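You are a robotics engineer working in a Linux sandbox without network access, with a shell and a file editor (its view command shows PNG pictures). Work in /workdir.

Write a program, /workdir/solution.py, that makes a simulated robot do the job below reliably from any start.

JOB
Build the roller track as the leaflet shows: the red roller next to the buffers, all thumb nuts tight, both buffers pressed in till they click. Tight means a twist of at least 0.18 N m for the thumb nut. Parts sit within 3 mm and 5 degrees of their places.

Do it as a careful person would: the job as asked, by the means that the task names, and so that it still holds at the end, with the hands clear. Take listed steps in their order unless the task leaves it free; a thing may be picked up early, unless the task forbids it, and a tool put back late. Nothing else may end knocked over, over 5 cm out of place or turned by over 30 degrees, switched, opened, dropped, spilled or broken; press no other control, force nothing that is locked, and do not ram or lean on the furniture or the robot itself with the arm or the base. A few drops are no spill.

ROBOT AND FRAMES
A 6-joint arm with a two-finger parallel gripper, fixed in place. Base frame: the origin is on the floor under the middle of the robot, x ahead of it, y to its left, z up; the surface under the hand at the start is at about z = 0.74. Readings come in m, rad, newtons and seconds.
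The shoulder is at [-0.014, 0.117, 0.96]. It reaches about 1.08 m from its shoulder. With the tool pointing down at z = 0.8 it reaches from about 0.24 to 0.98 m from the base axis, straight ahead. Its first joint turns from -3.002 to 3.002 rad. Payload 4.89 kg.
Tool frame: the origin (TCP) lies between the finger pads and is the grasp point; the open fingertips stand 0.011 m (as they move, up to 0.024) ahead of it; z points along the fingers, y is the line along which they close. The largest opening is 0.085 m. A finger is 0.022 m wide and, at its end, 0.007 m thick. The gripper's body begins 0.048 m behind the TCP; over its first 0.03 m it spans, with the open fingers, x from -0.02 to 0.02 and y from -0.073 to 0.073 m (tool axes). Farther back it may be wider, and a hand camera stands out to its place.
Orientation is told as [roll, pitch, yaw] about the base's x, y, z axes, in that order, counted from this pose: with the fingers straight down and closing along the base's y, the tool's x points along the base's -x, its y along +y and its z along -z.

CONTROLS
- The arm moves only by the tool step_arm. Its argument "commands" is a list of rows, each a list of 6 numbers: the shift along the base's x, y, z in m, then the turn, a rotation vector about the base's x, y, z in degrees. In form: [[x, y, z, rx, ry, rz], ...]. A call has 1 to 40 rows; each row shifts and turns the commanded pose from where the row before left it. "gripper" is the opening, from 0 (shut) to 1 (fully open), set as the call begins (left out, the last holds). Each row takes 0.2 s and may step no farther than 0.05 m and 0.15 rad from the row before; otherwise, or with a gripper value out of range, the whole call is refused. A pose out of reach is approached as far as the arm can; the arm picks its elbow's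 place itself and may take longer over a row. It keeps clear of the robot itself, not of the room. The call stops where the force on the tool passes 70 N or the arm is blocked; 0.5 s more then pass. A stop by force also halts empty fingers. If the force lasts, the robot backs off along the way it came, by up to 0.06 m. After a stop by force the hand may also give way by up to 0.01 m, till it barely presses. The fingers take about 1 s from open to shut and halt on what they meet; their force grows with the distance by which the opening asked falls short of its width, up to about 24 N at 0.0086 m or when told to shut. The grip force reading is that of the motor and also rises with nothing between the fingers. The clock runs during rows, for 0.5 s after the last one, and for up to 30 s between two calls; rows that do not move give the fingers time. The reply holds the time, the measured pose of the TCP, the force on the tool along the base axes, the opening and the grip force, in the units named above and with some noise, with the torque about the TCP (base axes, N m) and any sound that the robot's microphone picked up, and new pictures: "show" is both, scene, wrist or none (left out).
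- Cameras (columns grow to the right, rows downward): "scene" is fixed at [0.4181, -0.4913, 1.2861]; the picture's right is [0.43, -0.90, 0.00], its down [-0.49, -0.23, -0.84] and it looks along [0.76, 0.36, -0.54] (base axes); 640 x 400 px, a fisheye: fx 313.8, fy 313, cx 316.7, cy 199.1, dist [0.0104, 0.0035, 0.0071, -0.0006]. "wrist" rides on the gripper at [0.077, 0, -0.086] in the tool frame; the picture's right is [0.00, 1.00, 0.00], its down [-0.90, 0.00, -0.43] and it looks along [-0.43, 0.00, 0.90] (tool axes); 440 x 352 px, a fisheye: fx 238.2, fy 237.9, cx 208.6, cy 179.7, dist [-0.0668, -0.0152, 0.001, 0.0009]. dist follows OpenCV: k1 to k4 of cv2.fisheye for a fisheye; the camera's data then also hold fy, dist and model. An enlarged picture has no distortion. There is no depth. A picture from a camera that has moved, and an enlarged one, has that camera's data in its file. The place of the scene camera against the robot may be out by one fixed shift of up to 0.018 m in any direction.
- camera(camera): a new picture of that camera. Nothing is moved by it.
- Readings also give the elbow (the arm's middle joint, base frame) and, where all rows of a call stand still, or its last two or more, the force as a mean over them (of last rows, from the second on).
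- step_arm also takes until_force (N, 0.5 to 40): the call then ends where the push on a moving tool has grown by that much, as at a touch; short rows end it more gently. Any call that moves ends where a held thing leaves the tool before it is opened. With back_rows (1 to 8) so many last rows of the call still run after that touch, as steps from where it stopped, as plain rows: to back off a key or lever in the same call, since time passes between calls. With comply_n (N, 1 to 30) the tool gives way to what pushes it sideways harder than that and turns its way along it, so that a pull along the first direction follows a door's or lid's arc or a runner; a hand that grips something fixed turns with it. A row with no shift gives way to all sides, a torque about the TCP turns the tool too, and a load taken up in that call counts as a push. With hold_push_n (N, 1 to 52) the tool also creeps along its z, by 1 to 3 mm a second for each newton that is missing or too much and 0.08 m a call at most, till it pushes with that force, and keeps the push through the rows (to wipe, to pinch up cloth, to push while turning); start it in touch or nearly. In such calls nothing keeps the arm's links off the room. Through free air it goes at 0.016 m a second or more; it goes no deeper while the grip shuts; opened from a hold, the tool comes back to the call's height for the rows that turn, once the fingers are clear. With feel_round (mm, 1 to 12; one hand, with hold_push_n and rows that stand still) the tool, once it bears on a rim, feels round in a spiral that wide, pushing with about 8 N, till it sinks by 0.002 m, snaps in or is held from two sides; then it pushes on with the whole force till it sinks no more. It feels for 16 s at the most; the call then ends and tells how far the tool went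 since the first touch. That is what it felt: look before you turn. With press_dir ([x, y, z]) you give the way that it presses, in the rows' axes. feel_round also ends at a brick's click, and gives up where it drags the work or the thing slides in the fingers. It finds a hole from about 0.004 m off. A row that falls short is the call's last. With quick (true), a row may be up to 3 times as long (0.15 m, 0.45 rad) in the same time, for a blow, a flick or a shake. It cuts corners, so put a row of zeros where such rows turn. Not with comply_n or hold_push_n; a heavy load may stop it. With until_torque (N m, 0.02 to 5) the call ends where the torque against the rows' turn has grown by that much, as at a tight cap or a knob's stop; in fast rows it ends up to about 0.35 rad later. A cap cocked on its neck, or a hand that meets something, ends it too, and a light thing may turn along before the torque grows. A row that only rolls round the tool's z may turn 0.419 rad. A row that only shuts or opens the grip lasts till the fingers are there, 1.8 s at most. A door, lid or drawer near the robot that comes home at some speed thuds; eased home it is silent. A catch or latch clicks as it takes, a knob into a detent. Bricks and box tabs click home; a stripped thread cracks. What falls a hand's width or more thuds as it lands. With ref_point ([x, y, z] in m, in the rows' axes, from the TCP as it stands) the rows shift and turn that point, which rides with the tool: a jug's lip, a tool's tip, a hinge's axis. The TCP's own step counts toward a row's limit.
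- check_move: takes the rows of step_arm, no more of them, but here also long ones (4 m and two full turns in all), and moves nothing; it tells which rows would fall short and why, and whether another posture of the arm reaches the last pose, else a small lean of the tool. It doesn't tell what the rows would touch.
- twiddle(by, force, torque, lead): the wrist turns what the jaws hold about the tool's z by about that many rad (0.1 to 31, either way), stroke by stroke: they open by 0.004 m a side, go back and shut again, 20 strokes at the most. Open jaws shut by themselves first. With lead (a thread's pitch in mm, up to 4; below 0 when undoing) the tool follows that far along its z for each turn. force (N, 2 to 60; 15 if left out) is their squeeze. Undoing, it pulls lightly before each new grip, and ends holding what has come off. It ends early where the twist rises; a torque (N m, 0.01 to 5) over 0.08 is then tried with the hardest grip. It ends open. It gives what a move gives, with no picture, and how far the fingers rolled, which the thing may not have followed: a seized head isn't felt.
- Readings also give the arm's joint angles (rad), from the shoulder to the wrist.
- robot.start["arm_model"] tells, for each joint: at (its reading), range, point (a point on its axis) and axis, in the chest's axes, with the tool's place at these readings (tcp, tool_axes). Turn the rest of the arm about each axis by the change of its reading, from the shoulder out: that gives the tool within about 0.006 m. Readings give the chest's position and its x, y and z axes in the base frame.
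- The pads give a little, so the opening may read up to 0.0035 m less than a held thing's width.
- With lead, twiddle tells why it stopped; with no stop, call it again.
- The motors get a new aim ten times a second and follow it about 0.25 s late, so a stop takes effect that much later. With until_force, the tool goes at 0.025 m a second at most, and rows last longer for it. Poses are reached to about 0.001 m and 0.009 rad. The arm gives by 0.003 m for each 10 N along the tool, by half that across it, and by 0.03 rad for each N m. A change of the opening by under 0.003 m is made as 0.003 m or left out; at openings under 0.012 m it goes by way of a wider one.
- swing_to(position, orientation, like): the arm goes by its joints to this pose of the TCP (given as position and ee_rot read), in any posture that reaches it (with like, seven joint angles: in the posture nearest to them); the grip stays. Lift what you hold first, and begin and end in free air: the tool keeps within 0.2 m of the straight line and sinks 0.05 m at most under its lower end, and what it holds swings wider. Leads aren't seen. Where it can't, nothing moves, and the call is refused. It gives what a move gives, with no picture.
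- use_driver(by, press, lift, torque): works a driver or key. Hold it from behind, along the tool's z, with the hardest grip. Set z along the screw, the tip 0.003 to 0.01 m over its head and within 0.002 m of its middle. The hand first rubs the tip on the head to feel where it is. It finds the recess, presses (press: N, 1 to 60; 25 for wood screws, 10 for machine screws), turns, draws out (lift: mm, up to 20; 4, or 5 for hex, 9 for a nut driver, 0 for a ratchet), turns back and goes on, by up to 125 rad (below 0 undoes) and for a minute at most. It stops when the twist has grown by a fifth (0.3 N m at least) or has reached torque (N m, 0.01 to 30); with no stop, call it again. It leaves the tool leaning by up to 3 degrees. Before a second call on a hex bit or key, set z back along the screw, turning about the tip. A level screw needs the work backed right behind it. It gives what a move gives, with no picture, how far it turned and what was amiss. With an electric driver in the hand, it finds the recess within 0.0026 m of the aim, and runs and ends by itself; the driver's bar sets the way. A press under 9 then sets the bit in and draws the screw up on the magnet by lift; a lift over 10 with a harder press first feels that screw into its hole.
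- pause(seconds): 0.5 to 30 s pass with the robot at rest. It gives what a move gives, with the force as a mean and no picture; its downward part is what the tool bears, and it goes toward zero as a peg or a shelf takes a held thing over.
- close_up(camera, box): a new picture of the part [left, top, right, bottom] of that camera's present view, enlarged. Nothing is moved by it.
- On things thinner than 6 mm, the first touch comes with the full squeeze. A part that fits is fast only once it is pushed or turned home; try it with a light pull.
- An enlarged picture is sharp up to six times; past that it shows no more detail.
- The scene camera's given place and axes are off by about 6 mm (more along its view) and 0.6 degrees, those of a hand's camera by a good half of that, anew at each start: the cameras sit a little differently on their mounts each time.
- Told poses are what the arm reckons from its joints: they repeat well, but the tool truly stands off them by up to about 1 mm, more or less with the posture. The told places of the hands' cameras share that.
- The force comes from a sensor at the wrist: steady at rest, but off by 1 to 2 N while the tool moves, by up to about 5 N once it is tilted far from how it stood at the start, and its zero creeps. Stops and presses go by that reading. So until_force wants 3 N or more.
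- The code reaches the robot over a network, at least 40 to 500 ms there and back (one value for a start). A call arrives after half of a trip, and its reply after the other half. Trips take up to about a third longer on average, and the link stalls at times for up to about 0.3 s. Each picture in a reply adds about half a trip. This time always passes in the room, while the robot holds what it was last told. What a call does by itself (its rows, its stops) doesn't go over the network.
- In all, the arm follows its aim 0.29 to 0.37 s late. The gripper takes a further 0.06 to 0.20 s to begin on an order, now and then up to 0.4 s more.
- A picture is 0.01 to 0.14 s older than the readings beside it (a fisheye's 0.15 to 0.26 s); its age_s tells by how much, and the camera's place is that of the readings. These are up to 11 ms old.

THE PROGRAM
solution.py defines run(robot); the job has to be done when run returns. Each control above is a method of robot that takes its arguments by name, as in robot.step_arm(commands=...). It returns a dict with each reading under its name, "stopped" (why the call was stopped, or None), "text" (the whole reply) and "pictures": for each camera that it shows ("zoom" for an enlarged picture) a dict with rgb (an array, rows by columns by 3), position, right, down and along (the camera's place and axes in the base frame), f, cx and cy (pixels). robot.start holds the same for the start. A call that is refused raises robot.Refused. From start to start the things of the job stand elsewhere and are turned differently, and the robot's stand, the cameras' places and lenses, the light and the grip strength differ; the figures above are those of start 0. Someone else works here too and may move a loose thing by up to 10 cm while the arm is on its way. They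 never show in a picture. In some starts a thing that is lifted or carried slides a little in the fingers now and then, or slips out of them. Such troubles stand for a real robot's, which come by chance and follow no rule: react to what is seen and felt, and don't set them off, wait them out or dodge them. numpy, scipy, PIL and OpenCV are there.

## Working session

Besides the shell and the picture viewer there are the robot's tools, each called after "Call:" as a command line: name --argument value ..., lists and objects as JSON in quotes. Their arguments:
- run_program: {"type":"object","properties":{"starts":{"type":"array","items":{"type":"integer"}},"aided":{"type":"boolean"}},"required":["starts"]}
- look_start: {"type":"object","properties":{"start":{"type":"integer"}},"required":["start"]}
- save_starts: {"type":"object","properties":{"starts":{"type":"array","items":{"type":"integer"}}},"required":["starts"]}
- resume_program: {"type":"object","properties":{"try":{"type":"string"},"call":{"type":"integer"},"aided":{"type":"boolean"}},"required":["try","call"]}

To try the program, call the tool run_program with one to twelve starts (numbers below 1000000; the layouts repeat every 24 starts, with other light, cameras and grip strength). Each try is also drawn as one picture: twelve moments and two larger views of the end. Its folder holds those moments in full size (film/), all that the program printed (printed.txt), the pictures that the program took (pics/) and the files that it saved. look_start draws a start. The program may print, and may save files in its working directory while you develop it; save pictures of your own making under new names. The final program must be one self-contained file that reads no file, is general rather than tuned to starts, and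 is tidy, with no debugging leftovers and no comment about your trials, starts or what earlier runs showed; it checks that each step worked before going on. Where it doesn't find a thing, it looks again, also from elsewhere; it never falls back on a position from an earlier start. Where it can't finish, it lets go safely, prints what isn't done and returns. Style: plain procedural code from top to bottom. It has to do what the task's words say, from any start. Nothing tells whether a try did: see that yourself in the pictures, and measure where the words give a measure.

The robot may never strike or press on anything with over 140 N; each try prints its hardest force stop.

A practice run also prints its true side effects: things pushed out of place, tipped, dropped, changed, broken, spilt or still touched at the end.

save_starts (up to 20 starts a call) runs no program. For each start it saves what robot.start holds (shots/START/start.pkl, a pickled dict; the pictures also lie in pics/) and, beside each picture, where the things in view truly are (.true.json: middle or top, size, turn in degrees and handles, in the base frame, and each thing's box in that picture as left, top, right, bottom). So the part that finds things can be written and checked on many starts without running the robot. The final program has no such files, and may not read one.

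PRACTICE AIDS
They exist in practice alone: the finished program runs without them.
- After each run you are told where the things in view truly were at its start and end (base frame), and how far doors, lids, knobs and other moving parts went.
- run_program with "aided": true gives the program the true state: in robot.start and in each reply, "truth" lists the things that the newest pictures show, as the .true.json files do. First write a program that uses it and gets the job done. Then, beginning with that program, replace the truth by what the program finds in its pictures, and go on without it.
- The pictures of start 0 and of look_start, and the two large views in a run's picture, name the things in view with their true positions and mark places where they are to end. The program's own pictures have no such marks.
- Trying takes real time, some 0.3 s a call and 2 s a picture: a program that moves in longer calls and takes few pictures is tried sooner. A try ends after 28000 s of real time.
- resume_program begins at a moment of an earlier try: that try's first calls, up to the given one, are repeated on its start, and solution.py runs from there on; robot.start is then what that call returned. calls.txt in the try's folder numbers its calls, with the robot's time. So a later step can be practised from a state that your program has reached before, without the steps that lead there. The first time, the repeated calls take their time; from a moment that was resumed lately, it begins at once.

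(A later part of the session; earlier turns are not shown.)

```bash
cd /workdir && cat src/d_plan.py
```

```text
# ---------------------------------------------------------------- keeping clear of things

def footprint(points, margin=0.0):
    """The cells of the map under a convex body."""
    mask = np.zeros(MAP_SHAPE, np.uint8)
    hull = cv2.convexHull(to_cells(points)[:, ::-1].astype(np.int32))
    cv2.fillConvexPoly(mask, hull, 1)
    if margin:
        cv2.polylines(mask, [hull], True, 1, int(2 * margin / CELL))
    return mask > 0


def distance_to(mask):
    return cv2.distanceTransform((~mask).astype(np.uint8), cv2.DIST_L2, 5) * CELL


def carve(job, view):
    """Lowers the map wherever the camera sees through to the mat or to something known to be low."""
    floor = np.ones(view.rgb.shape[:2], np.float32)
    for colour, height in (('blue', 0.045), ('red', 0.045), ('wood', 0.031), ('yellow', 0.016), ('mat', 0.0)):
        floor[has_colour(view.rgb, colour) > 0.5] = height
    floor[clear_pixels(job, view) == 0] = 1
    floor[[0, -1]] = floor[:, [0, -1]] = 1
    floor = cv2.dilate(floor, np.ones((2, 2)))
    ground = map_points(job.table)
    near = job.bench & (np.linalg.norm(ground[..., :2] - view.told[:2, 3], axis=-1) < 0.55)
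    for level in LEVELS:
        cells = near & (job.heights > level)
        pixels = np.rint(project(job, view, ground[cells] + [0, 0, level])).astype(int)
        column, row = np.clip(pixels, 0, np.array(floor.shape[::-1]) - 1).T
        job.heights[cells] = np.where(floor[row, column] <= level, level, job.heights[cells])


def doubt_map(job, point):
    """Something unknown lies near the point: the bench there counts as taken till it is seen to be free."""
    around = np.linalg.norm(map_points(0)[..., :2] - point[:2], axis=-1) < 0.07
    job.heights[around] = np.maximum(job.heights[around], 0.025)


def assembly(job, parts_count=False):
    """The frame with the parts that sit in it. Unless they count too, these only hide some of its outline."""
    bodies = [(step.seat, *step.kind.pieces[0]) for step in job.steps if step.done]
    fitted = [(colour if parts_count else None, apply(seat, body)) for seat, colour, body in bodies]
    return SimpleNamespace(pieces=FRAME.pieces + fitted, rims=[])


def measure_room(job, ignore=None):
    """For each level, how far every cell is from anything higher; the body ignore doesn't count."""
    heights = job.heights.copy()
    bodies = [] if job.leaflet is None else [apply(job.leaflet, piece) for _, piece in LEAFLET.pieces]
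    if bodies:
        heights[footprint(bodies[0], 0.01)] = 0
    if job.frame is not None:
        heights[footprint(apply(job.frame, corners(FRAME)), 0.006)] = 0
        bodies += [apply(job.frame, piece) for _, piece in assembly(job).pieces]
        bodies += [apply(job.frame, lathe('z', [(STUD_TOP, 0.004)], (x, y, 0), 8))
                   for x in (-STUD_X, STUD_X) for y in (-STUD_Y, STUD_Y)]
    if ignore is not None:
        heights[footprint(ignore, 0.005)] = 0
    for body in bodies:
        under = footprint(body)
        heights[under] = np.maximum(heights[under], body[:, 2].max() - job.table)
    job.room = np.stack([np.minimum(distance_to(heights > level), 0.3) - distance_to(heights <= level)
                         for level in LEVELS])


def room_at(job, points, headroom=0.0):
    level = np.searchsorted(LEVELS, points[:, 2] - job.table - headroom, 'right') - 1
    return job.room[(np.maximum(level, 0), *to_cells(points).T)]


def crowding(job, tool, pieces):
    """How near the arm and the hand's pieces come to things: 0 is clear, 1 a touch, inf out of reach.

    Nothing feels for the arm's links, so bringing them close to anything counts as much worse than a touch.
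    """
    arm = posture(job, tool)
    if arm.spare < 0:
        return np.inf
    forearm = np.linspace(arm.joints[2], job.shoulder, 12)[1:4] + [0, 0, 0.015]
    links = (np.vstack([arm.joints, arm.joints[1:].mean(0), forearm])[:, None] + WRIST_BALL).reshape(-1, 3)
    total = 20.0 * (room_at(job, links, 0.01).min() < 0.012)
    for points, margin in [(links, 0.025)] + [(apply(tool, cloud), margin) for cloud, margin in pieces]:
        lowest = points[:, 2].min() - job.table
        if lowest < 0.0012:
            return np.inf
        gap = min(room_at(job, points, margin / 2).min(), 2 * lowest)
        total += np.clip(1 - gap / margin, 0, 2.5) ** 2
    return total


def load_points(job):
    """Points all over the held part, in the tool's axes."""
    low, high = corners(job.held.kind).min(0), corners(job.held.kind).max(0)
    slices = [box((x, *low[1:]), (x, *high[1:])) for x in np.linspace(low[0], high[0], 13)]
    return apply(job.held.place, np.vstack(slices))


def travel(job, goal):
    """Goes to a pose by the lowest and shortest way that is clear. Returns whether it got there.

    A part that is small enough to be lost between the rollers is carried round the frame.
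    """
    pieces = hand_pieces(job.width) + ([(load_points(job), 0.015)] if job.held else [])
    small = job.held is not None and job.held.kind in (NUT, BUFFER)
    ways = [(0.0, [])]
    for height in (0.15, 0.23, 0.37):
        z = max(job.table + height, job.tool[2, 3], goal[2, 3])
        ways += [(height, [waypoint(job, end, z, radius) for end in (job.tool, goal)]) for radius in (1.2, 0.72, 0.56)]
        if small:
            ways += [(height, [waypoint(job, job.tool, z, 1.2), *way]) for way in ways_round_frame(job, goal, z)]
    best = (np.inf, None)
    for height, way in ways:
        stops = [job.tool, *way, goal]
        path = [m for first, last in zip(stops, stops[1:]) for m in sweep(job, first, last)]
        cost = 0.02 * len(path) + 2 * height + 0.3 * sum(small and on_frame(job, m[:3, 3], 0.02) for m in path)
        if cost < best[0]:
            cost += sum(min(crowding(job, m, pieces), 100) for m in path)
            best = min(best, (cost, path), key=lambda choice: choice[0])
    return move(job, best[1])


def ways_round_frame(job, goal, z):
    """Lists of stops at the height z that pass up to two corners of the frame and end outside it, beside the goal."""
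    ring = np.array([[1, 1], [-1, 1], [-1, -1], [1, -1]]) * ROUND_FRAME
    beside = apply(inverse(job.frame), goal[:3, 3])[:2]
    beside /= np.abs(beside / ROUND_FRAME).max()
    ways = []
    for passed in [[]] + [[i] for i in range(4)] + [[i, (i + turn) % 4] for i in range(4) for turn in (1, -1)]:
        points = [np.r_[apply(job.frame, [x, y, 0])[:2], z] for x, y in [*ring[passed], beside]]
        turns = [about('z', polar(job, point)[0] - polar(job, goal[:3, 3])[0]) @ goal for point in points]
        ways.append([pose(point, turn[:3, :3]) for point, turn in zip(points, turns)])
    return ways


def waypoint(job, end, z, radius):
    """The pose end at the height z, drawn in to the radius, or farther if the arm's reach asks for it."""
    bearing, distance = polar(job, end[:3, 3])
    for distance in min(distance, radius) - np.arange(0, 0.3, 0.02):
        stop = pose(from_polar(job, bearing, distance, z), end[:3, :3])
        if np.linalg.norm(posture(job, stop).joints[2] - job.shoulder) < ARM_LENGTH - 0.005:
            break
    return stop


def go_and_look(job, point, unlike=None, distances=(0.32, 0.42), yaws=None):
    """Takes a picture of a point from a free place that has it in sight, and from another side than the view unlike."""
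    bearing, _ = polar(job, point)
    pieces = hand_pieces(job.width) + ([(load_points(job), 0.015)] if job.held else [])
    choices = []
    for yaw in bearing + np.radians([-60, -30, 0, 30, 60]) if yaws is None else yaws:
        for tilt in np.radians([0, 12, 24, 36]):
            for distance in distances:
                tool = viewing_pose(job, point, yaw, tilt, distance)
                sight = unit(apply(tool, job.eye) - point)
                hidden = room_at(job, point + np.outer(np.arange(0.07, 0.3, 0.02), sight)) < 0.012
                cost = crowding(job, tool, pieces) + 0.3 * hidden.sum() + tilt + 2 * distance
                cost += 0.05 * abs(posture(job, tool).angles[3] - posture(job, job.tool).angles[3])
                if unlike is not None:
                    cost += 10 * max(0.33 - np.linalg.norm(sight - unit(unlike.told[:3, 3] - point)), 0)
                choices.append((cost, len(choices), tool))
    if min(choices)[0] < np.inf:
        travel(job, min(choices)[2])
    return snap(job)


# ---------------------------------------------------------------- looking over the bench

def survey(job):
    """Takes pictures all over the mat, from other places each time, and never leaves the space above it."""
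    shift = (0.0, 0.5, 0.25, 0.75)[job.surveys % 4]
    job.surveys += 1
    stations = [hand_pose(from_polar(job, bearing, radius, job.table + 0.37), bearing, tilt)
                for radius, tilt in ((0.53 - 0.12 * shift, 0.15 - 0.2 * shift), (0.78 - 0.05 * shift, 0.24))
                for bearing in np.radians(20 * (np.arange(-5, 6) + shift))]
    ground = map_points(job.table)
    views = [snap(job)]
    while True:
        mat = cv2.erode((mosaic(job, views[-1:], 'mat', ground) > 0.7).astype(np.uint8), np.ones((9, 9))) > 0
        job.bench = footprint(ground[mat | job.bench])
        inside = distance_to(~job.bench)
        ahead = [(np.linalg.norm(tool[:3, 3] - job.tool[:3, 3]), i) for i, tool in enumerate(stations)
                 if inside[tuple(to_cells(tool[:3, 3]))] > 0.08]
        if not ahead:
            break
        travel(job, stations.pop(min(ahead)[1]))
        views.append(snap(job))
    job.views = views
    draw_map(job)


def draw_map(job):
    """Works out from the survey how high things may stand on each cell, and where the leaflet is."""
    job.heights = np.where(job.bench, LEVELS[-1], np.minimum(1.5 * distance_to(job.bench), LEVELS[-1]))
    job.heights[~job.bench & (np.linalg.norm(map_points(0)[..., :2] - job.shoulder[:2], axis=-1) < 0.5)] = 0
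    for view in job.views:
        carve(job, view)
    leaflets = search(job, LEAFLET, job.views, least=0.55)
    job.leaflet = leaflets[0][1] if leaflets else job.leaflet
    job.leads = {}
    measure_room(job)


def find_frame(job):
    """Finds the frame, and calibrates the wrist camera on it from several sides. Returns whether that worked."""
    for _ in range(3):
        survey(job)
        for _, spot in search(job, FRAME, job.views, least=0.55)[:1]:
            job.frame = raised(spot, -FRAME.height)
            if look_at_frame(job, rough=True) and calibrate(job):
                draw_map(job)
                return True
    return False


def calibrate(job):
    """Fits the camera's place on the hand and the bench's height, and tells the frame's ends apart."""
    middle = apply(job.frame, [0, 0, 0.02])
    bearing, _ = polar(job, middle)
    views = []
    for yaw, tilt, distance, aside in ((80, 0, 0.31, -0.3), (80, 10, 0.2, 0), (0, 25, 0.31, 0), (0, 0, 0.42, 0.3),
                                       (-80, 25, 0.31, -0.2), (-100, 0, 0.2, 0), (-160, -10, 0.31, 0)):
        tool = viewing_pose(job, middle, bearing + np.radians(yaw), np.radians(tilt), distance, aside)
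        if crowding(job, tool, hand_pieces(job.width)) < 1:
            travel(job, tool)
            views.append(snap(job))
    if len(views) < 3:
        return False
    job.frame, _ = fit(job, assembly(job), job.frame, views, (0.02, 0.02, 0.01, 0, 0, 0.1), 0.012, calibrate=True)
    if abs(job.frame[2, 3] - job.table) < 0.005:
        job.frame[2, 3] = job.table
    job.frame, share = fit(job, assembly(job), job.frame, views, (0.03, 0.03, 0, 0, 0, 0.2), 0.004, calibrate=True)
    if share < 0.4:
        job.mount = np.eye(4)
        return False
    job.table = job.frame[2, 3]
    if socket_contrast(job, views, -SOCKET_X) > socket_contrast(job, views, SOCKET_X):
        job.frame = job.frame @ about('z', np.pi)
    return True


def socket_contrast(job, views, x):
    """How much darker the places for two sockets in the frame's end bar at x look than the bar beside them."""
    points = apply(job.frame, [[[x, side * y, SOCKET_Z] for side in (-1, 1)] for y in (SOCKET_Y, 0.65 * SOCKET_Y)])
    total = 0.0
    for view in views:
        pixels = project(job, view, points)
        socket, bar = sample(view.rgb.sum(-1), pixels) + 0.01
        total += (sample(clear_pixels(job, view), pixels).min(0) * (1 - socket / bar)).sum()
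    return total


def look_at_frame(job, rough=False):
    """Measures where the frame stands now, looking around for it if it has been moved. Returns the view or None."""
    for distance in (0.3, 0.42, 0.32, 0.36):
        measure_room(job)
        yaws = np.arctan2(job.frame[1, 0], job.frame[0, 0]) + np.array([-0.5, 0.5]) * np.pi
        view = go_and_look(job, apply(job.frame, [0, 0, 0.02]), distances=[distance], yaws=yaws)
        load = load_points(job) if job.held else None
        freedom = (0.02, 0.02, 0.01 * rough, 0, 0, 0.1)
        place, share = fit(job, assembly(job), job.frame, [view], freedom, load=load)
        spots = search(job, FRAME, [view], job.frame[:3, 3], 0.16, 0.1) if share < 0.6 else []
        for _, spot in spots[:1]:
            guess = raised(spot, -FRAME.height) @ about('z', np.pi * (spot[:2, 0] @ job.frame[:2, 0] < 0))
            place, share = max((place, share), fit(job, assembly(job), guess, [view], freedom, load=load),
                               key=lambda result: result[1])
        if share > 0.45:
            shift = np.linalg.norm(place[:2, 3] - job.frame[:2, 3])
            job.frame = pose([*place[:2, 3], job.table], place[:3, :3])
            if shift < 0.02:
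                measure_room(job)
                return view
    return None


def may_be_loose(job, kind, place):
    """Whether a find is on the bench within reach, and neither a drawing on the leaflet nor a fitted part."""
    if job.leaflet is not None and (np.abs(apply(inverse(job.leaflet), place[:3, 3])[:2]) < (0.21, 0.097)).all():
        return False
    seats = [job.frame @ step.seat for step in job.steps if step.done and step.kind is kind]
    if any(np.linalg.norm((seat - place)[:2, 3]) < 0.015 for seat in seats):
        return False
    return job.bench[tuple(to_cells(place[:3, 3]))] and polar(job, place[:3, 3])[1] < 1.13


def inspect(job, kind, point):
    """Looks from two sides for a loose part near the point. Returns it or None."""
    for _ in range(2):
        first = go_and_look(job, point)
        spots = [(np.linalg.norm(spot[:2, 3] - point[:2]) - 0.2 * score, i, spot)
                 for i, (score, spot) in enumerate(search(job, kind, [first], point, 0.18))
                 if may_be_loose(job, kind, spot)]
        if not spots:
            return None
        spot = min(spots)[2]
        far, point = np.linalg.norm(spot[:2, 3] - point[:2]) > 0.04, spot[:3, 3]
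        if not far:
            break
    around = apply(spot, corners(kind) * 1.1)
    zooms = [zoom(job, around)]
    second = go_and_look(job, point, unlike=first)
    zooms.append(zoom(job, around))
    part = identify(job, kind, spot, zooms)
    for view in (first, second):
        carve(job, view)
    return part


def find_part(job, kind):
    """Finds a loose part of a kind, those on the frame first and then the nearest. Returns it or None."""
    for attempt in range(3):
        if attempt:
            survey(job)
        if kind.name not in job.leads:
            ranked = [(-1 if on_frame(job, spot[:3, 3]) else polar(job, spot[:3, 3])[1], score, spot[:3, 3])
                      for score, spot in search(job, kind, job.views) if may_be_loose(job, kind, spot)]
            ranked.sort(key=lambda lead: lead[0] if lead[1] > 0.55 else 3 - lead[1])
            job.leads[kind.name] = [point for _, _, point in ranked[:8]]
        leads = job.leads[kind.name]
        while leads:
            part = inspect(job, kind, leads.pop(0))
            if part:
                leads[:] = [point for point in leads if np.linalg.norm(point[:2] - part.place[:2, 3]) > 0.025]
                return part
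    return None


def on_frame(job, point, margin=0.01):
    return (np.abs(apply(inverse(job.frame), point)[:2]) < FRAME_SIZE / 2 + margin).all()
```

```bash
cd /workdir && cat src/e_job.py
```

```text
# ---------------------------------------------------------------- picking up and putting down

TILTS = (0, 15, -15, 28, -28, 38, -38, 45, -45, 51, -51)


def grip(width, opening, depth, tilt=0, along=0.0, yaw=0, lean=0, aside=None, lying=LEVEL, then=None, cost=0.0,
         final=False):
    """A way to hold a part that lies so, with the fingers' lowest corner depth under the part's middle.

    Only a final grip serves for fitting the part. Any other is for laying it down elsewhere, turned as then says.
    """
    tilt, yaw, lean = np.radians([tilt, yaw, lean])
    aside = 0.005 * np.clip(tilt / 0.78, -1, 1) if aside is None else aside
    corner = (0.011 - abs(aside)) * abs(np.sin(tilt)) + (opening / 2 + 0.0065) * abs(np.sin(lean))
    bite = (depth - corner) / np.cos(tilt)
    hand = hand_pose((along, 0, 0), yaw, tilt) @ about('x', lean) @ pose((-aside, 0, bite - finger_tip(width)))
    return SimpleNamespace(tool=inverse(lying) @ hand, width=width, opening=opening, cost=cost, final=final,
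                           lying=lying, then=lying if then is None else then)


def roller_grips():
    """From above and near the middle to fit it; tilted or farther along to fetch it."""
    return [grip(0.03, opening, depth, tilt, along, cost=extra + 3000 * along ** 2 + 2.5 * bool(tilt),
                 final=not tilt and abs(along) < 0.02)
            for opening, depth, extra in ((0.045, 0.011, 0), (0.038, 0.011, 0.5), (0.038, 0.006, 0.9))
            for along in (0, -0.012, 0.012, -0.028, 0.028) for tilt in TILTS[:7]]


def rail_grips():
    """From above to fit it. One that lies on its side is put down aslant, so that it topples onto its base."""
    slants = [(0, lean) for lean in (0, 5, -5, 12, -12)] + [(tilt, 0) for tilt in TILTS[1:7]]
    grips = [grip(0.018, opening, 0.0055, tilt, along, 0, lean, final=not tilt and abs(lean) < 8,
                  cost=extra + 2000 * along ** 2 + abs(lean) / 5 + 2.5 * bool(tilt) + abs(tilt) / 60)
             for along in (0, -0.012, 0.012, -0.024, 0.024) for opening, extra in ((0.032, 0), (0.025, 0.4))
             for tilt, lean in slants]
    grips += [grip(0.016, 0.022, -0.003, yaw=yaw, lying=RAIL_ON_SIDE, then=RAIL_TOPPLING) for yaw in (0, 180)]
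    grips += [grip(0.016, 0.026, 0.006, tilt, 0, yaw, lying=RAIL_ON_SIDE, cost=2.5 + abs(tilt) / 60)
              for yaw in (0, 180) for tilt in TILTS[1:7]]
    return grips


def nut_grips():
    """From above to fit it. One that lies on its head or side is righted by a quarter turn at a time."""
    grips = []
    for opening, cost in ((0.04, 0), (0.033, 0.4)):
        grips += [grip(0.0255, opening, 0.0045, cost=cost, final=True),
                  grip(0.0255, opening, 0.006, -60, aside=-0.007, lying=NUT_ON_HEAD, then=NUT_ON_SIDE, cost=cost),
                  grip(0.0255, opening, 0.0105, -60, aside=-0.001, lying=NUT_ON_SIDE, then=LEVEL, cost=cost)]
        grips += [grip(0.0255, opening, depth, tilt, 0, yaw, lying=lying, cost=cost + 1.5 + abs(tilt) / 60)
                  for depth, yaw, lying in ((0.0055, 0, LEVEL), (0.0055, 0, NUT_ON_HEAD), (0.008, 0, NUT_ON_SIDE),
                                            (0.008, 180, NUT_ON_SIDE)) for tilt in TILTS]
        grips += [grip(0.016, opening - 0.009, 0.008, tilt, 0, yaw, lying=NUT_ON_SIDE, cost=cost + 2 + abs(tilt) / 60)
                  for yaw in (90, -90) for tilt in TILTS]
    return grips


def buffer_grips():
    """Tilted over its head, so that it can be stood on its pin; across, askew or end to end to fetch it."""
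    openings = ((0.034, 0), (0.027, 0.4))
    grips = [grip(0.02, opening, 0.008, -60, along, cost=extra + abs(along - 0.008) * 60, final=True)
             for opening, extra in openings for along in (0.008, 0.004)]
    for tilt in TILTS:
        cost = 1.5 + abs(tilt) / 60
        grips += [grip(0.02, opening, 0.008, tilt, along, yaw, cost=cost + extra + abs(along) * 40)
                  for yaw in (0, 180) for opening, extra in openings for along in (0, -0.012, 0.012)]
        grips += [grip(0.02, 0.052, 0.008, tilt, 0, yaw, cost=cost + 0.8) for yaw in (25, -25, 155, -155)]
        grips += [grip(0.054, 0.072, 0.008, tilt, -0.006, yaw + skew, cost=cost + 1.2 + abs(skew) / 4)
                  for yaw in (90, -90) for skew in (0, 3, -3, 6, -6, 10, -10)]
    return grips


def grips_for(kind):
    """The ways to hold a part, the easiest first."""
    make = {RAIL.name: rail_grips, NUT.name: nut_grips, BUFFER.name: buffer_grips}.get(kind.name, roller_grips)
    return sorted(make(), key=lambda hold: hold.cost)


def turns_for(kind):
    """The turns that leave a part looking the same."""
    if kind in (NUT, BUFFER):
        return [about('xyz'[kind.axis], angle) for angle in np.radians(np.arange(0, 360, 15))]
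    return [LEVEL, about('z', np.pi)]


def same_side_up(first, second):
    return first[2, :3] @ second[2, :3] > 0.7


def plan_grasp(job, part):
    """The best grip for a part where it lies, and the part's pose turned to suit it."""
    in_cradle = part.kind in ROLLERS and np.abs(apply(part.place, AXLE_ENDS)[:, 2] - job.table - CRADLE_Z).max() < 0.005
    measure_room(job, ignore=apply(part.place, CRADLE_BAY if in_cradle else corners(part.kind)))
    places = [part.place @ turn for turn in turns_for(part.kind)]
    best = (np.inf, None, None)
    for hold in grips_for(part.kind):
        pieces = hand_pieces(hold.opening)
        for place in places if hold.cost < best[0] else []:
            tool = place @ hold.tool
            suits = hold.final or same_side_up(place, hold.lying)
            if suits and abs(tool[2, 1]) < 0.22 and tool[2, 2] < -0.45 and posture(job, raised(tool, 0.05)).spare > 0:
                cost = hold.cost + crowding(job, tool, pieces) + 0.03 * abs(posture(job, tool).angles[3])
                cost += 2 * sum((np.abs(tool - miss) < [0.1, 0.1, 0.1, 0.006]).all() for miss in job.misses)
                best = min(best, (cost, hold, place), key=lambda choice: choice[0])
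    return best[1:]


def descend(job, goal, force=6.0):
    """Lowers the tool to a pose in stages, each making up for the lag of the last. False if it touches first."""
    for height, step in ((0.014, 0.005), (0.007, 0.003), (0.0, 0.002)):
        if job.tool[2, 3] > goal[2, 3] + height + 0.002 or not height:
            if not move(job, [raised(goal, height)], step, until_force=force):
                return False
    return True


def release(job, opening):
    """Opens the fingers and takes the hand back and up."""
    job.held = None
    set_opening(job, opening)
    back = job.tool @ pose((0, 0, -0.015))
    move(job, [back, raised(back, 0.04)], 0.016)


def between_pads(place):
    """A part's pose in the tool's axes once the pads have centred and squared it."""
    pitch = as_vector(place @ pose(turn=FINGERS_DOWN))[4]
    return pose(place[:3, 3] * [1, 0, 1]) @ about('y', pitch) @ pose(turn=FINGERS_DOWN)


def pick(job, part):
    """Takes a part up, after a last look from close by. Returns whether it is in the hand."""
    kind = part.kind
    hold, place = plan_grasp(job, part)
    if hold is None:
        return False
    job.leads[kind.name].insert(0, place[:3, 3])
    set_opening(job, hold.opening)
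    measure_room(job)
    if not travel(job, raised(place @ hold.tool, 0.05)):
        job.misses.append(place @ hold.tool)
        return False
    views = [zoom(job, apply(place, corners(kind)))] + part.views * part.leaning
    place, share = fit(job, kind, place, views, freedom_of(kind, place, part.leaning), 0.005)
    tool = place @ hold.tool
    if share < 0.62 * part.share or np.linalg.norm((tool - job.tool)[:2, 3]) > 0.007:
        job.misses.append(tool)
        return False
    if not descend(job, tool):
        short = job.tool[2, 3] - tool[2, 3]
        move(job, [raised(job.tool, 0.0015)])
        if short > 0.003:
            job.misses.append(tool)
            doubt_map(job, tool[:3, 3])
            move(job, [raised(tool, 0.05)])
            return False
    in_hand = inverse(job.tool) @ place
    set_opening(job, 0)
    if not hold.width - 0.003 < job.width < hold.width + 0.002:
        job.misses.append(tool)
        release(job, hold.opening)
        return False
    job.leads[kind.name].pop(0)
    squared = between_pads(in_hand) if hold.final else inverse(hold.tool)
    job.held = SimpleNamespace(kind=kind, place=squared, width=job.width, hold=hold)
    move(job, [raised(job.tool, 0.05)], 0.012)
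    return job.held is not None


def put_down(job):
    """Lays the held part on a free spot of the mat, so that it is easy to take up again."""
    kind, hold, to_tool = job.held.kind, job.held.hold, inverse(job.held.place)
    measure_room(job)
    later = next(other for other in grips_for(kind) if same_side_up(other.lying, hold.then))
    body = apply(hold.then @ to_tool, load_points(job))
    height = -apply(hold.then, corners(kind))[:, 2].min()
    spots = map_points(job.table + height)[::12, ::12].reshape(-1, 3)
    radii = np.linalg.norm(spots[:, :2] - job.shoulder[:2], axis=1)
    costs = 2 * np.abs(radii - 0.62) + np.linalg.norm(spots - job.tool[:3, 3], axis=1)
    to_edge = distance_to(~job.bench)[::12, ::12].ravel()
    costs += 40 * np.maximum(0.08 - np.minimum(room_at(job, spots, height), to_edge), 0)
    costs += 5 * np.array([on_frame(job, spot) for spot in spots]) + 5 * (to_edge == 0)
    pieces, later_pieces = hand_pieces(hold.opening), hand_pieces(later.opening)
    best = (np.inf, pose(np.r_[job.tool[:2, 3], job.table + height]))
    for i in np.argsort(costs)[:120]:
        for yaw in np.radians(np.arange(0, 360, 20)) if costs[i] < best[0] else []:
            spot = pose(spots[i]) @ about('z', yaw)
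            cost = costs[i] + crowding(job, raised(spot @ hold.then @ to_tool, 0.005), pieces)
            cost += 100 * max(0.04 - room_at(job, apply(spot, body), 1).min(), 0)
            cost += min(crowding(job, spot @ later.lying @ later.tool, later_pieces), 20)
            best = min(best, (cost, spot), key=lambda choice: choice[0])
    spot = best[1]
    tool = spot @ hold.then @ to_tool
    travel(job, raised(tool, 0.05))
    if job.held:
        descend(job, raised(tool, -0.006), 4.0)
        release(job, hold.opening)
        job.leads[kind.name].insert(0, spot[:3, 3])
        job.heights[footprint(apply(spot, body))] = 2 * height


# ---------------------------------------------------------------- fitting the parts

def measure_load(job):
    """Looks whether the part has slid in the fingers. Returns how far."""
    held = job.held
    points = load_points(job)
    view = zoom(job, apply(job.tool, points[points[:, 0] > -0.03]))
    before = held.place
    freedom = (0.01, 0.001, 0, 0, 0, 0.003 * (held.kind is not NUT))
    place, share = fit(job, held.kind, job.tool @ before, [view], freedom, 0.004)
    if share > (0.3 if held.kind is BUFFER else 0.5):
        held.place = between_pads(inverse(job.tool) @ place)
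    return abs(held.place[0, 3] - before[0, 3])


def frame_in_place(job, seat):
    """Whether the view past the held part shows the frame where it was."""
    place, share = fit(job, assembly(job, parts_count=True), job.frame, [snap(job)], (0.003, 0.003, 0, 0, 0, 0.01),
                       0.004, load=load_points(job))
    return share > 0.35 and np.linalg.norm(((place - job.frame) @ seat)[:2, 3]) < 0.002


def hover(job, step, height):
    """Brings the held part over its seat and measures it there. Returns the tool's pose for seating it, or None.

    A nut that has slid has to be taken anew: one view doesn't tell its place well enough to find the thread.
    """
    held = job.held
    for measured in (False, True):
        measure_room(job)
        pieces = hand_pieces(job.width + 0.008)
        choices = []
        for turn in turns_for(step.kind):
            tool = job.frame @ step.seat @ turn @ inverse(held.place)
            arm = posture(job, tool)
            cost = crowding(job, tool, pieces) + 0.05 * abs(arm.angles[3] - posture(job, job.tool).angles[3])
            choices.append((cost + 10 * (arm.spare < 0.03), len(choices), step.seat @ turn, tool))
        _, _, seat, tool = min(choices)
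        if not (travel(job, raised(tool, height + 0.025)) and move(job, [raised(tool, height)], 0.01, until_force=8.0)
                and job.held):
            return None
        if measured or frame_in_place(job, seat):
            slid = measure_load(job) > 0.0012
            return None if slid and step.kind is NUT else job.frame @ seat @ inverse(held.place)
        move(job, [raised(job.tool, 0.03)])
        if not look_at_frame(job) or not job.held:
            return None


def lower_home(job, step, height, lowest, highest):
    """Lowers the held part till it bears between lowest and highest over its seat, feeling round if need be."""
    for _ in range(3):
        tool = hover(job, step, height)
        if tool is None:
            return False
        descend(job, raised(tool, lowest - 0.003))
        if job.held and job.tool[2, 3] > tool[2, 3] + highest:
            note(job, job.robot.step_arm(commands=[STILL] * 3, hold_push_n=8, feel_round=3, press_dir=[0, 0, -1]))
        off = (job.tool - tool)[:3, 3]
        if job.held and lowest < off[2] < highest and np.linalg.norm(off[:2]) < 0.007:
            return True
        move(job, [raised(job.tool, height + 0.02)], 0.012)
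        if not job.held or not look_at_frame(job) or not job.held:
            return False
    return False


def fit_roller(job, step):
    if lower_home(job, step, 0.03, -0.007, 0.006):
        release(job, 0.039)
        return True
    return False


def fit_rail(job, step):
    if lower_home(job, step, 0.04, -0.005, 0.008):
        release(job, 0.027)
        return True
    return False


def fit_nut(job, step):
    """Sets the nut on its stud and turns it till the twist is well over what the job asks."""
    on_thread = SimpleNamespace(kind=NUT, seat=raised(step.seat, THREAD_RUN))
    if not lower_home(job, on_thread, 0.025, -0.002, 0.0016):
        return False
    centred = job.tool @ pose(job.held.place[:3, 3] * [1, 1, 0])
    job.held = None
    if np.linalg.norm((centred - job.tool)[:3, 3]) > 0.001:
        set_opening(job, 0.034)
        move(job, [centred])
    for _ in range(6):
        reply = note(job, job.robot.twiddle(by=31, force=15, torque=NUT_TWIST, lead=1.0))
        tight = 'rose to the torque' in reply['text']
        if tight or 'nothing' in reply['text']:
            break
        move(job, [pose(centred[:3, 3] - [0, 0, THREAD_RUN / 2], job.tool[:3, :3])])
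    release(job, 0.04)
    if not tight:
        job.leads[NUT.name].insert(0, centred[:3, 3])
    return tight


def fit_buffer(job, step):
    if lower_home(job, step, 0.025, -0.006, 0.005):
        release(job, 0.03)
        return True
    return False


def press_home(job, step, force):
    """Presses on the middle of a fitted part with the shut fingertips. Returns whether it is at its proper height."""
    body = apply(job.frame @ step.seat, corners(step.kind))
    top = np.r_[(job.frame @ step.seat)[:2, 3], body[:, 2].max() + finger_tip(0)]
    yaws = np.arctan2(job.frame[1, 0], job.frame[0, 0]) + np.pi / 2 * np.arange(4)
    tool = min((hand_pose(top, yaw) for yaw in yaws), key=lambda tool: crowding(job, tool, hand_pieces(0))
               + 0.05 * abs(posture(job, tool).angles[3] - posture(job, job.tool).angles[3]))
    set_opening(job, 0)
    if not travel(job, raised(tool, 0.04)):
        return False
    descend(job, raised(tool, 0.003), 4.0)
    if job.tool[2, 3] < tool[2, 3] + 0.009:
        note(job, job.robot.step_arm(commands=[STILL] * 10, hold_push_n=force))
    home = abs(job.tool[2, 3] - tool[2, 3]) < 0.002
    move(job, [raised(job.tool, 0.04)], 0.01)
    set_opening(job, 0.06)
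    return home


def check_seat(job, step):
    """Feels whether the step's part is in its place and all the way down; a buffer is pressed in by this."""
    return any(look_at_frame(job) and press_home(job, step, 30 if step.kind is BUFFER else 6) for _ in range(2))


def list_steps():
    """The leaflet's steps in their order, each with its part's pose in the frame's axes."""
    steps = [(STEEL_ROLLER if x < SLOT_X[-1] else RED_ROLLER, fit_roller, pose((x, 0, SLOT_Z), (0, 0, np.pi / 2)))
             for x in SLOT_X]
    steps += [(RAIL, fit_rail, pose((0, y, RAIL_Z))) for y in (-STUD_Y, STUD_Y)]
    steps += [(NUT, fit_nut, pose((x, y, RAIL_Z + 0.016))) for y in (-STUD_Y, STUD_Y) for x in (-STUD_X, STUD_X)]
    steps += [(BUFFER, fit_buffer, pose((SOCKET_X, y, SOCKET_Z + 0.0228), (0, -np.pi / 2, 0)))
              for y in (-SOCKET_Y, SOCKET_Y)]
    return [SimpleNamespace(kind=kind, fit=fit_part, seat=seat, done=False) for kind, fit_part, seat in steps]


def do_step(job, step):
    """Finds a part, fits it and checks it, trying again as long as that makes sense."""
    job.misses = []
    for _ in range(12):
        part = find_part(job, step.kind)
        if part is None:
            return
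        if not pick(job, part):
            continue
        if job.held.hold.final and step.fit(job, step):
            step.done = True
            step.done = check_seat(job, step)
            if step.done:
                return
            job.leads[step.kind.name].insert(0, (job.frame @ step.seat)[:3, 3])
        elif job.held:
            put_down(job)


def begin(robot):
    start = robot.start
    job = SimpleNamespace(robot=robot, shoulder=np.add(start['chest position'], start['arm_model']['point'][0]),
                          table=0.74, mount=np.eye(4), gain=None, held=None, frame=None, leaflet=None, surveys=0,
                          bench=np.zeros(MAP_SHAPE, bool), heights=np.zeros(MAP_SHAPE), steps=list_steps())
    note(job, start)
    job.lens = snap(job)
    measure_room(job)
    return job


def run(robot):
    job = begin(robot)
    try:
        if find_frame(job):
            for step in job.steps:
                do_step(job, step)
                if not step.done:
                    break
    except robot.Refused as refusal:
        print('The robot refused a call:', refusal)
        if job.held:
            put_down(job)
    move(job, [raised(job.tool, 0.04)])
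    missing = [step.kind.name for step in job.steps if not step.done]
    print('Not fitted: ' + ', '.join(missing) if missing else 'The roller track is built.')
```

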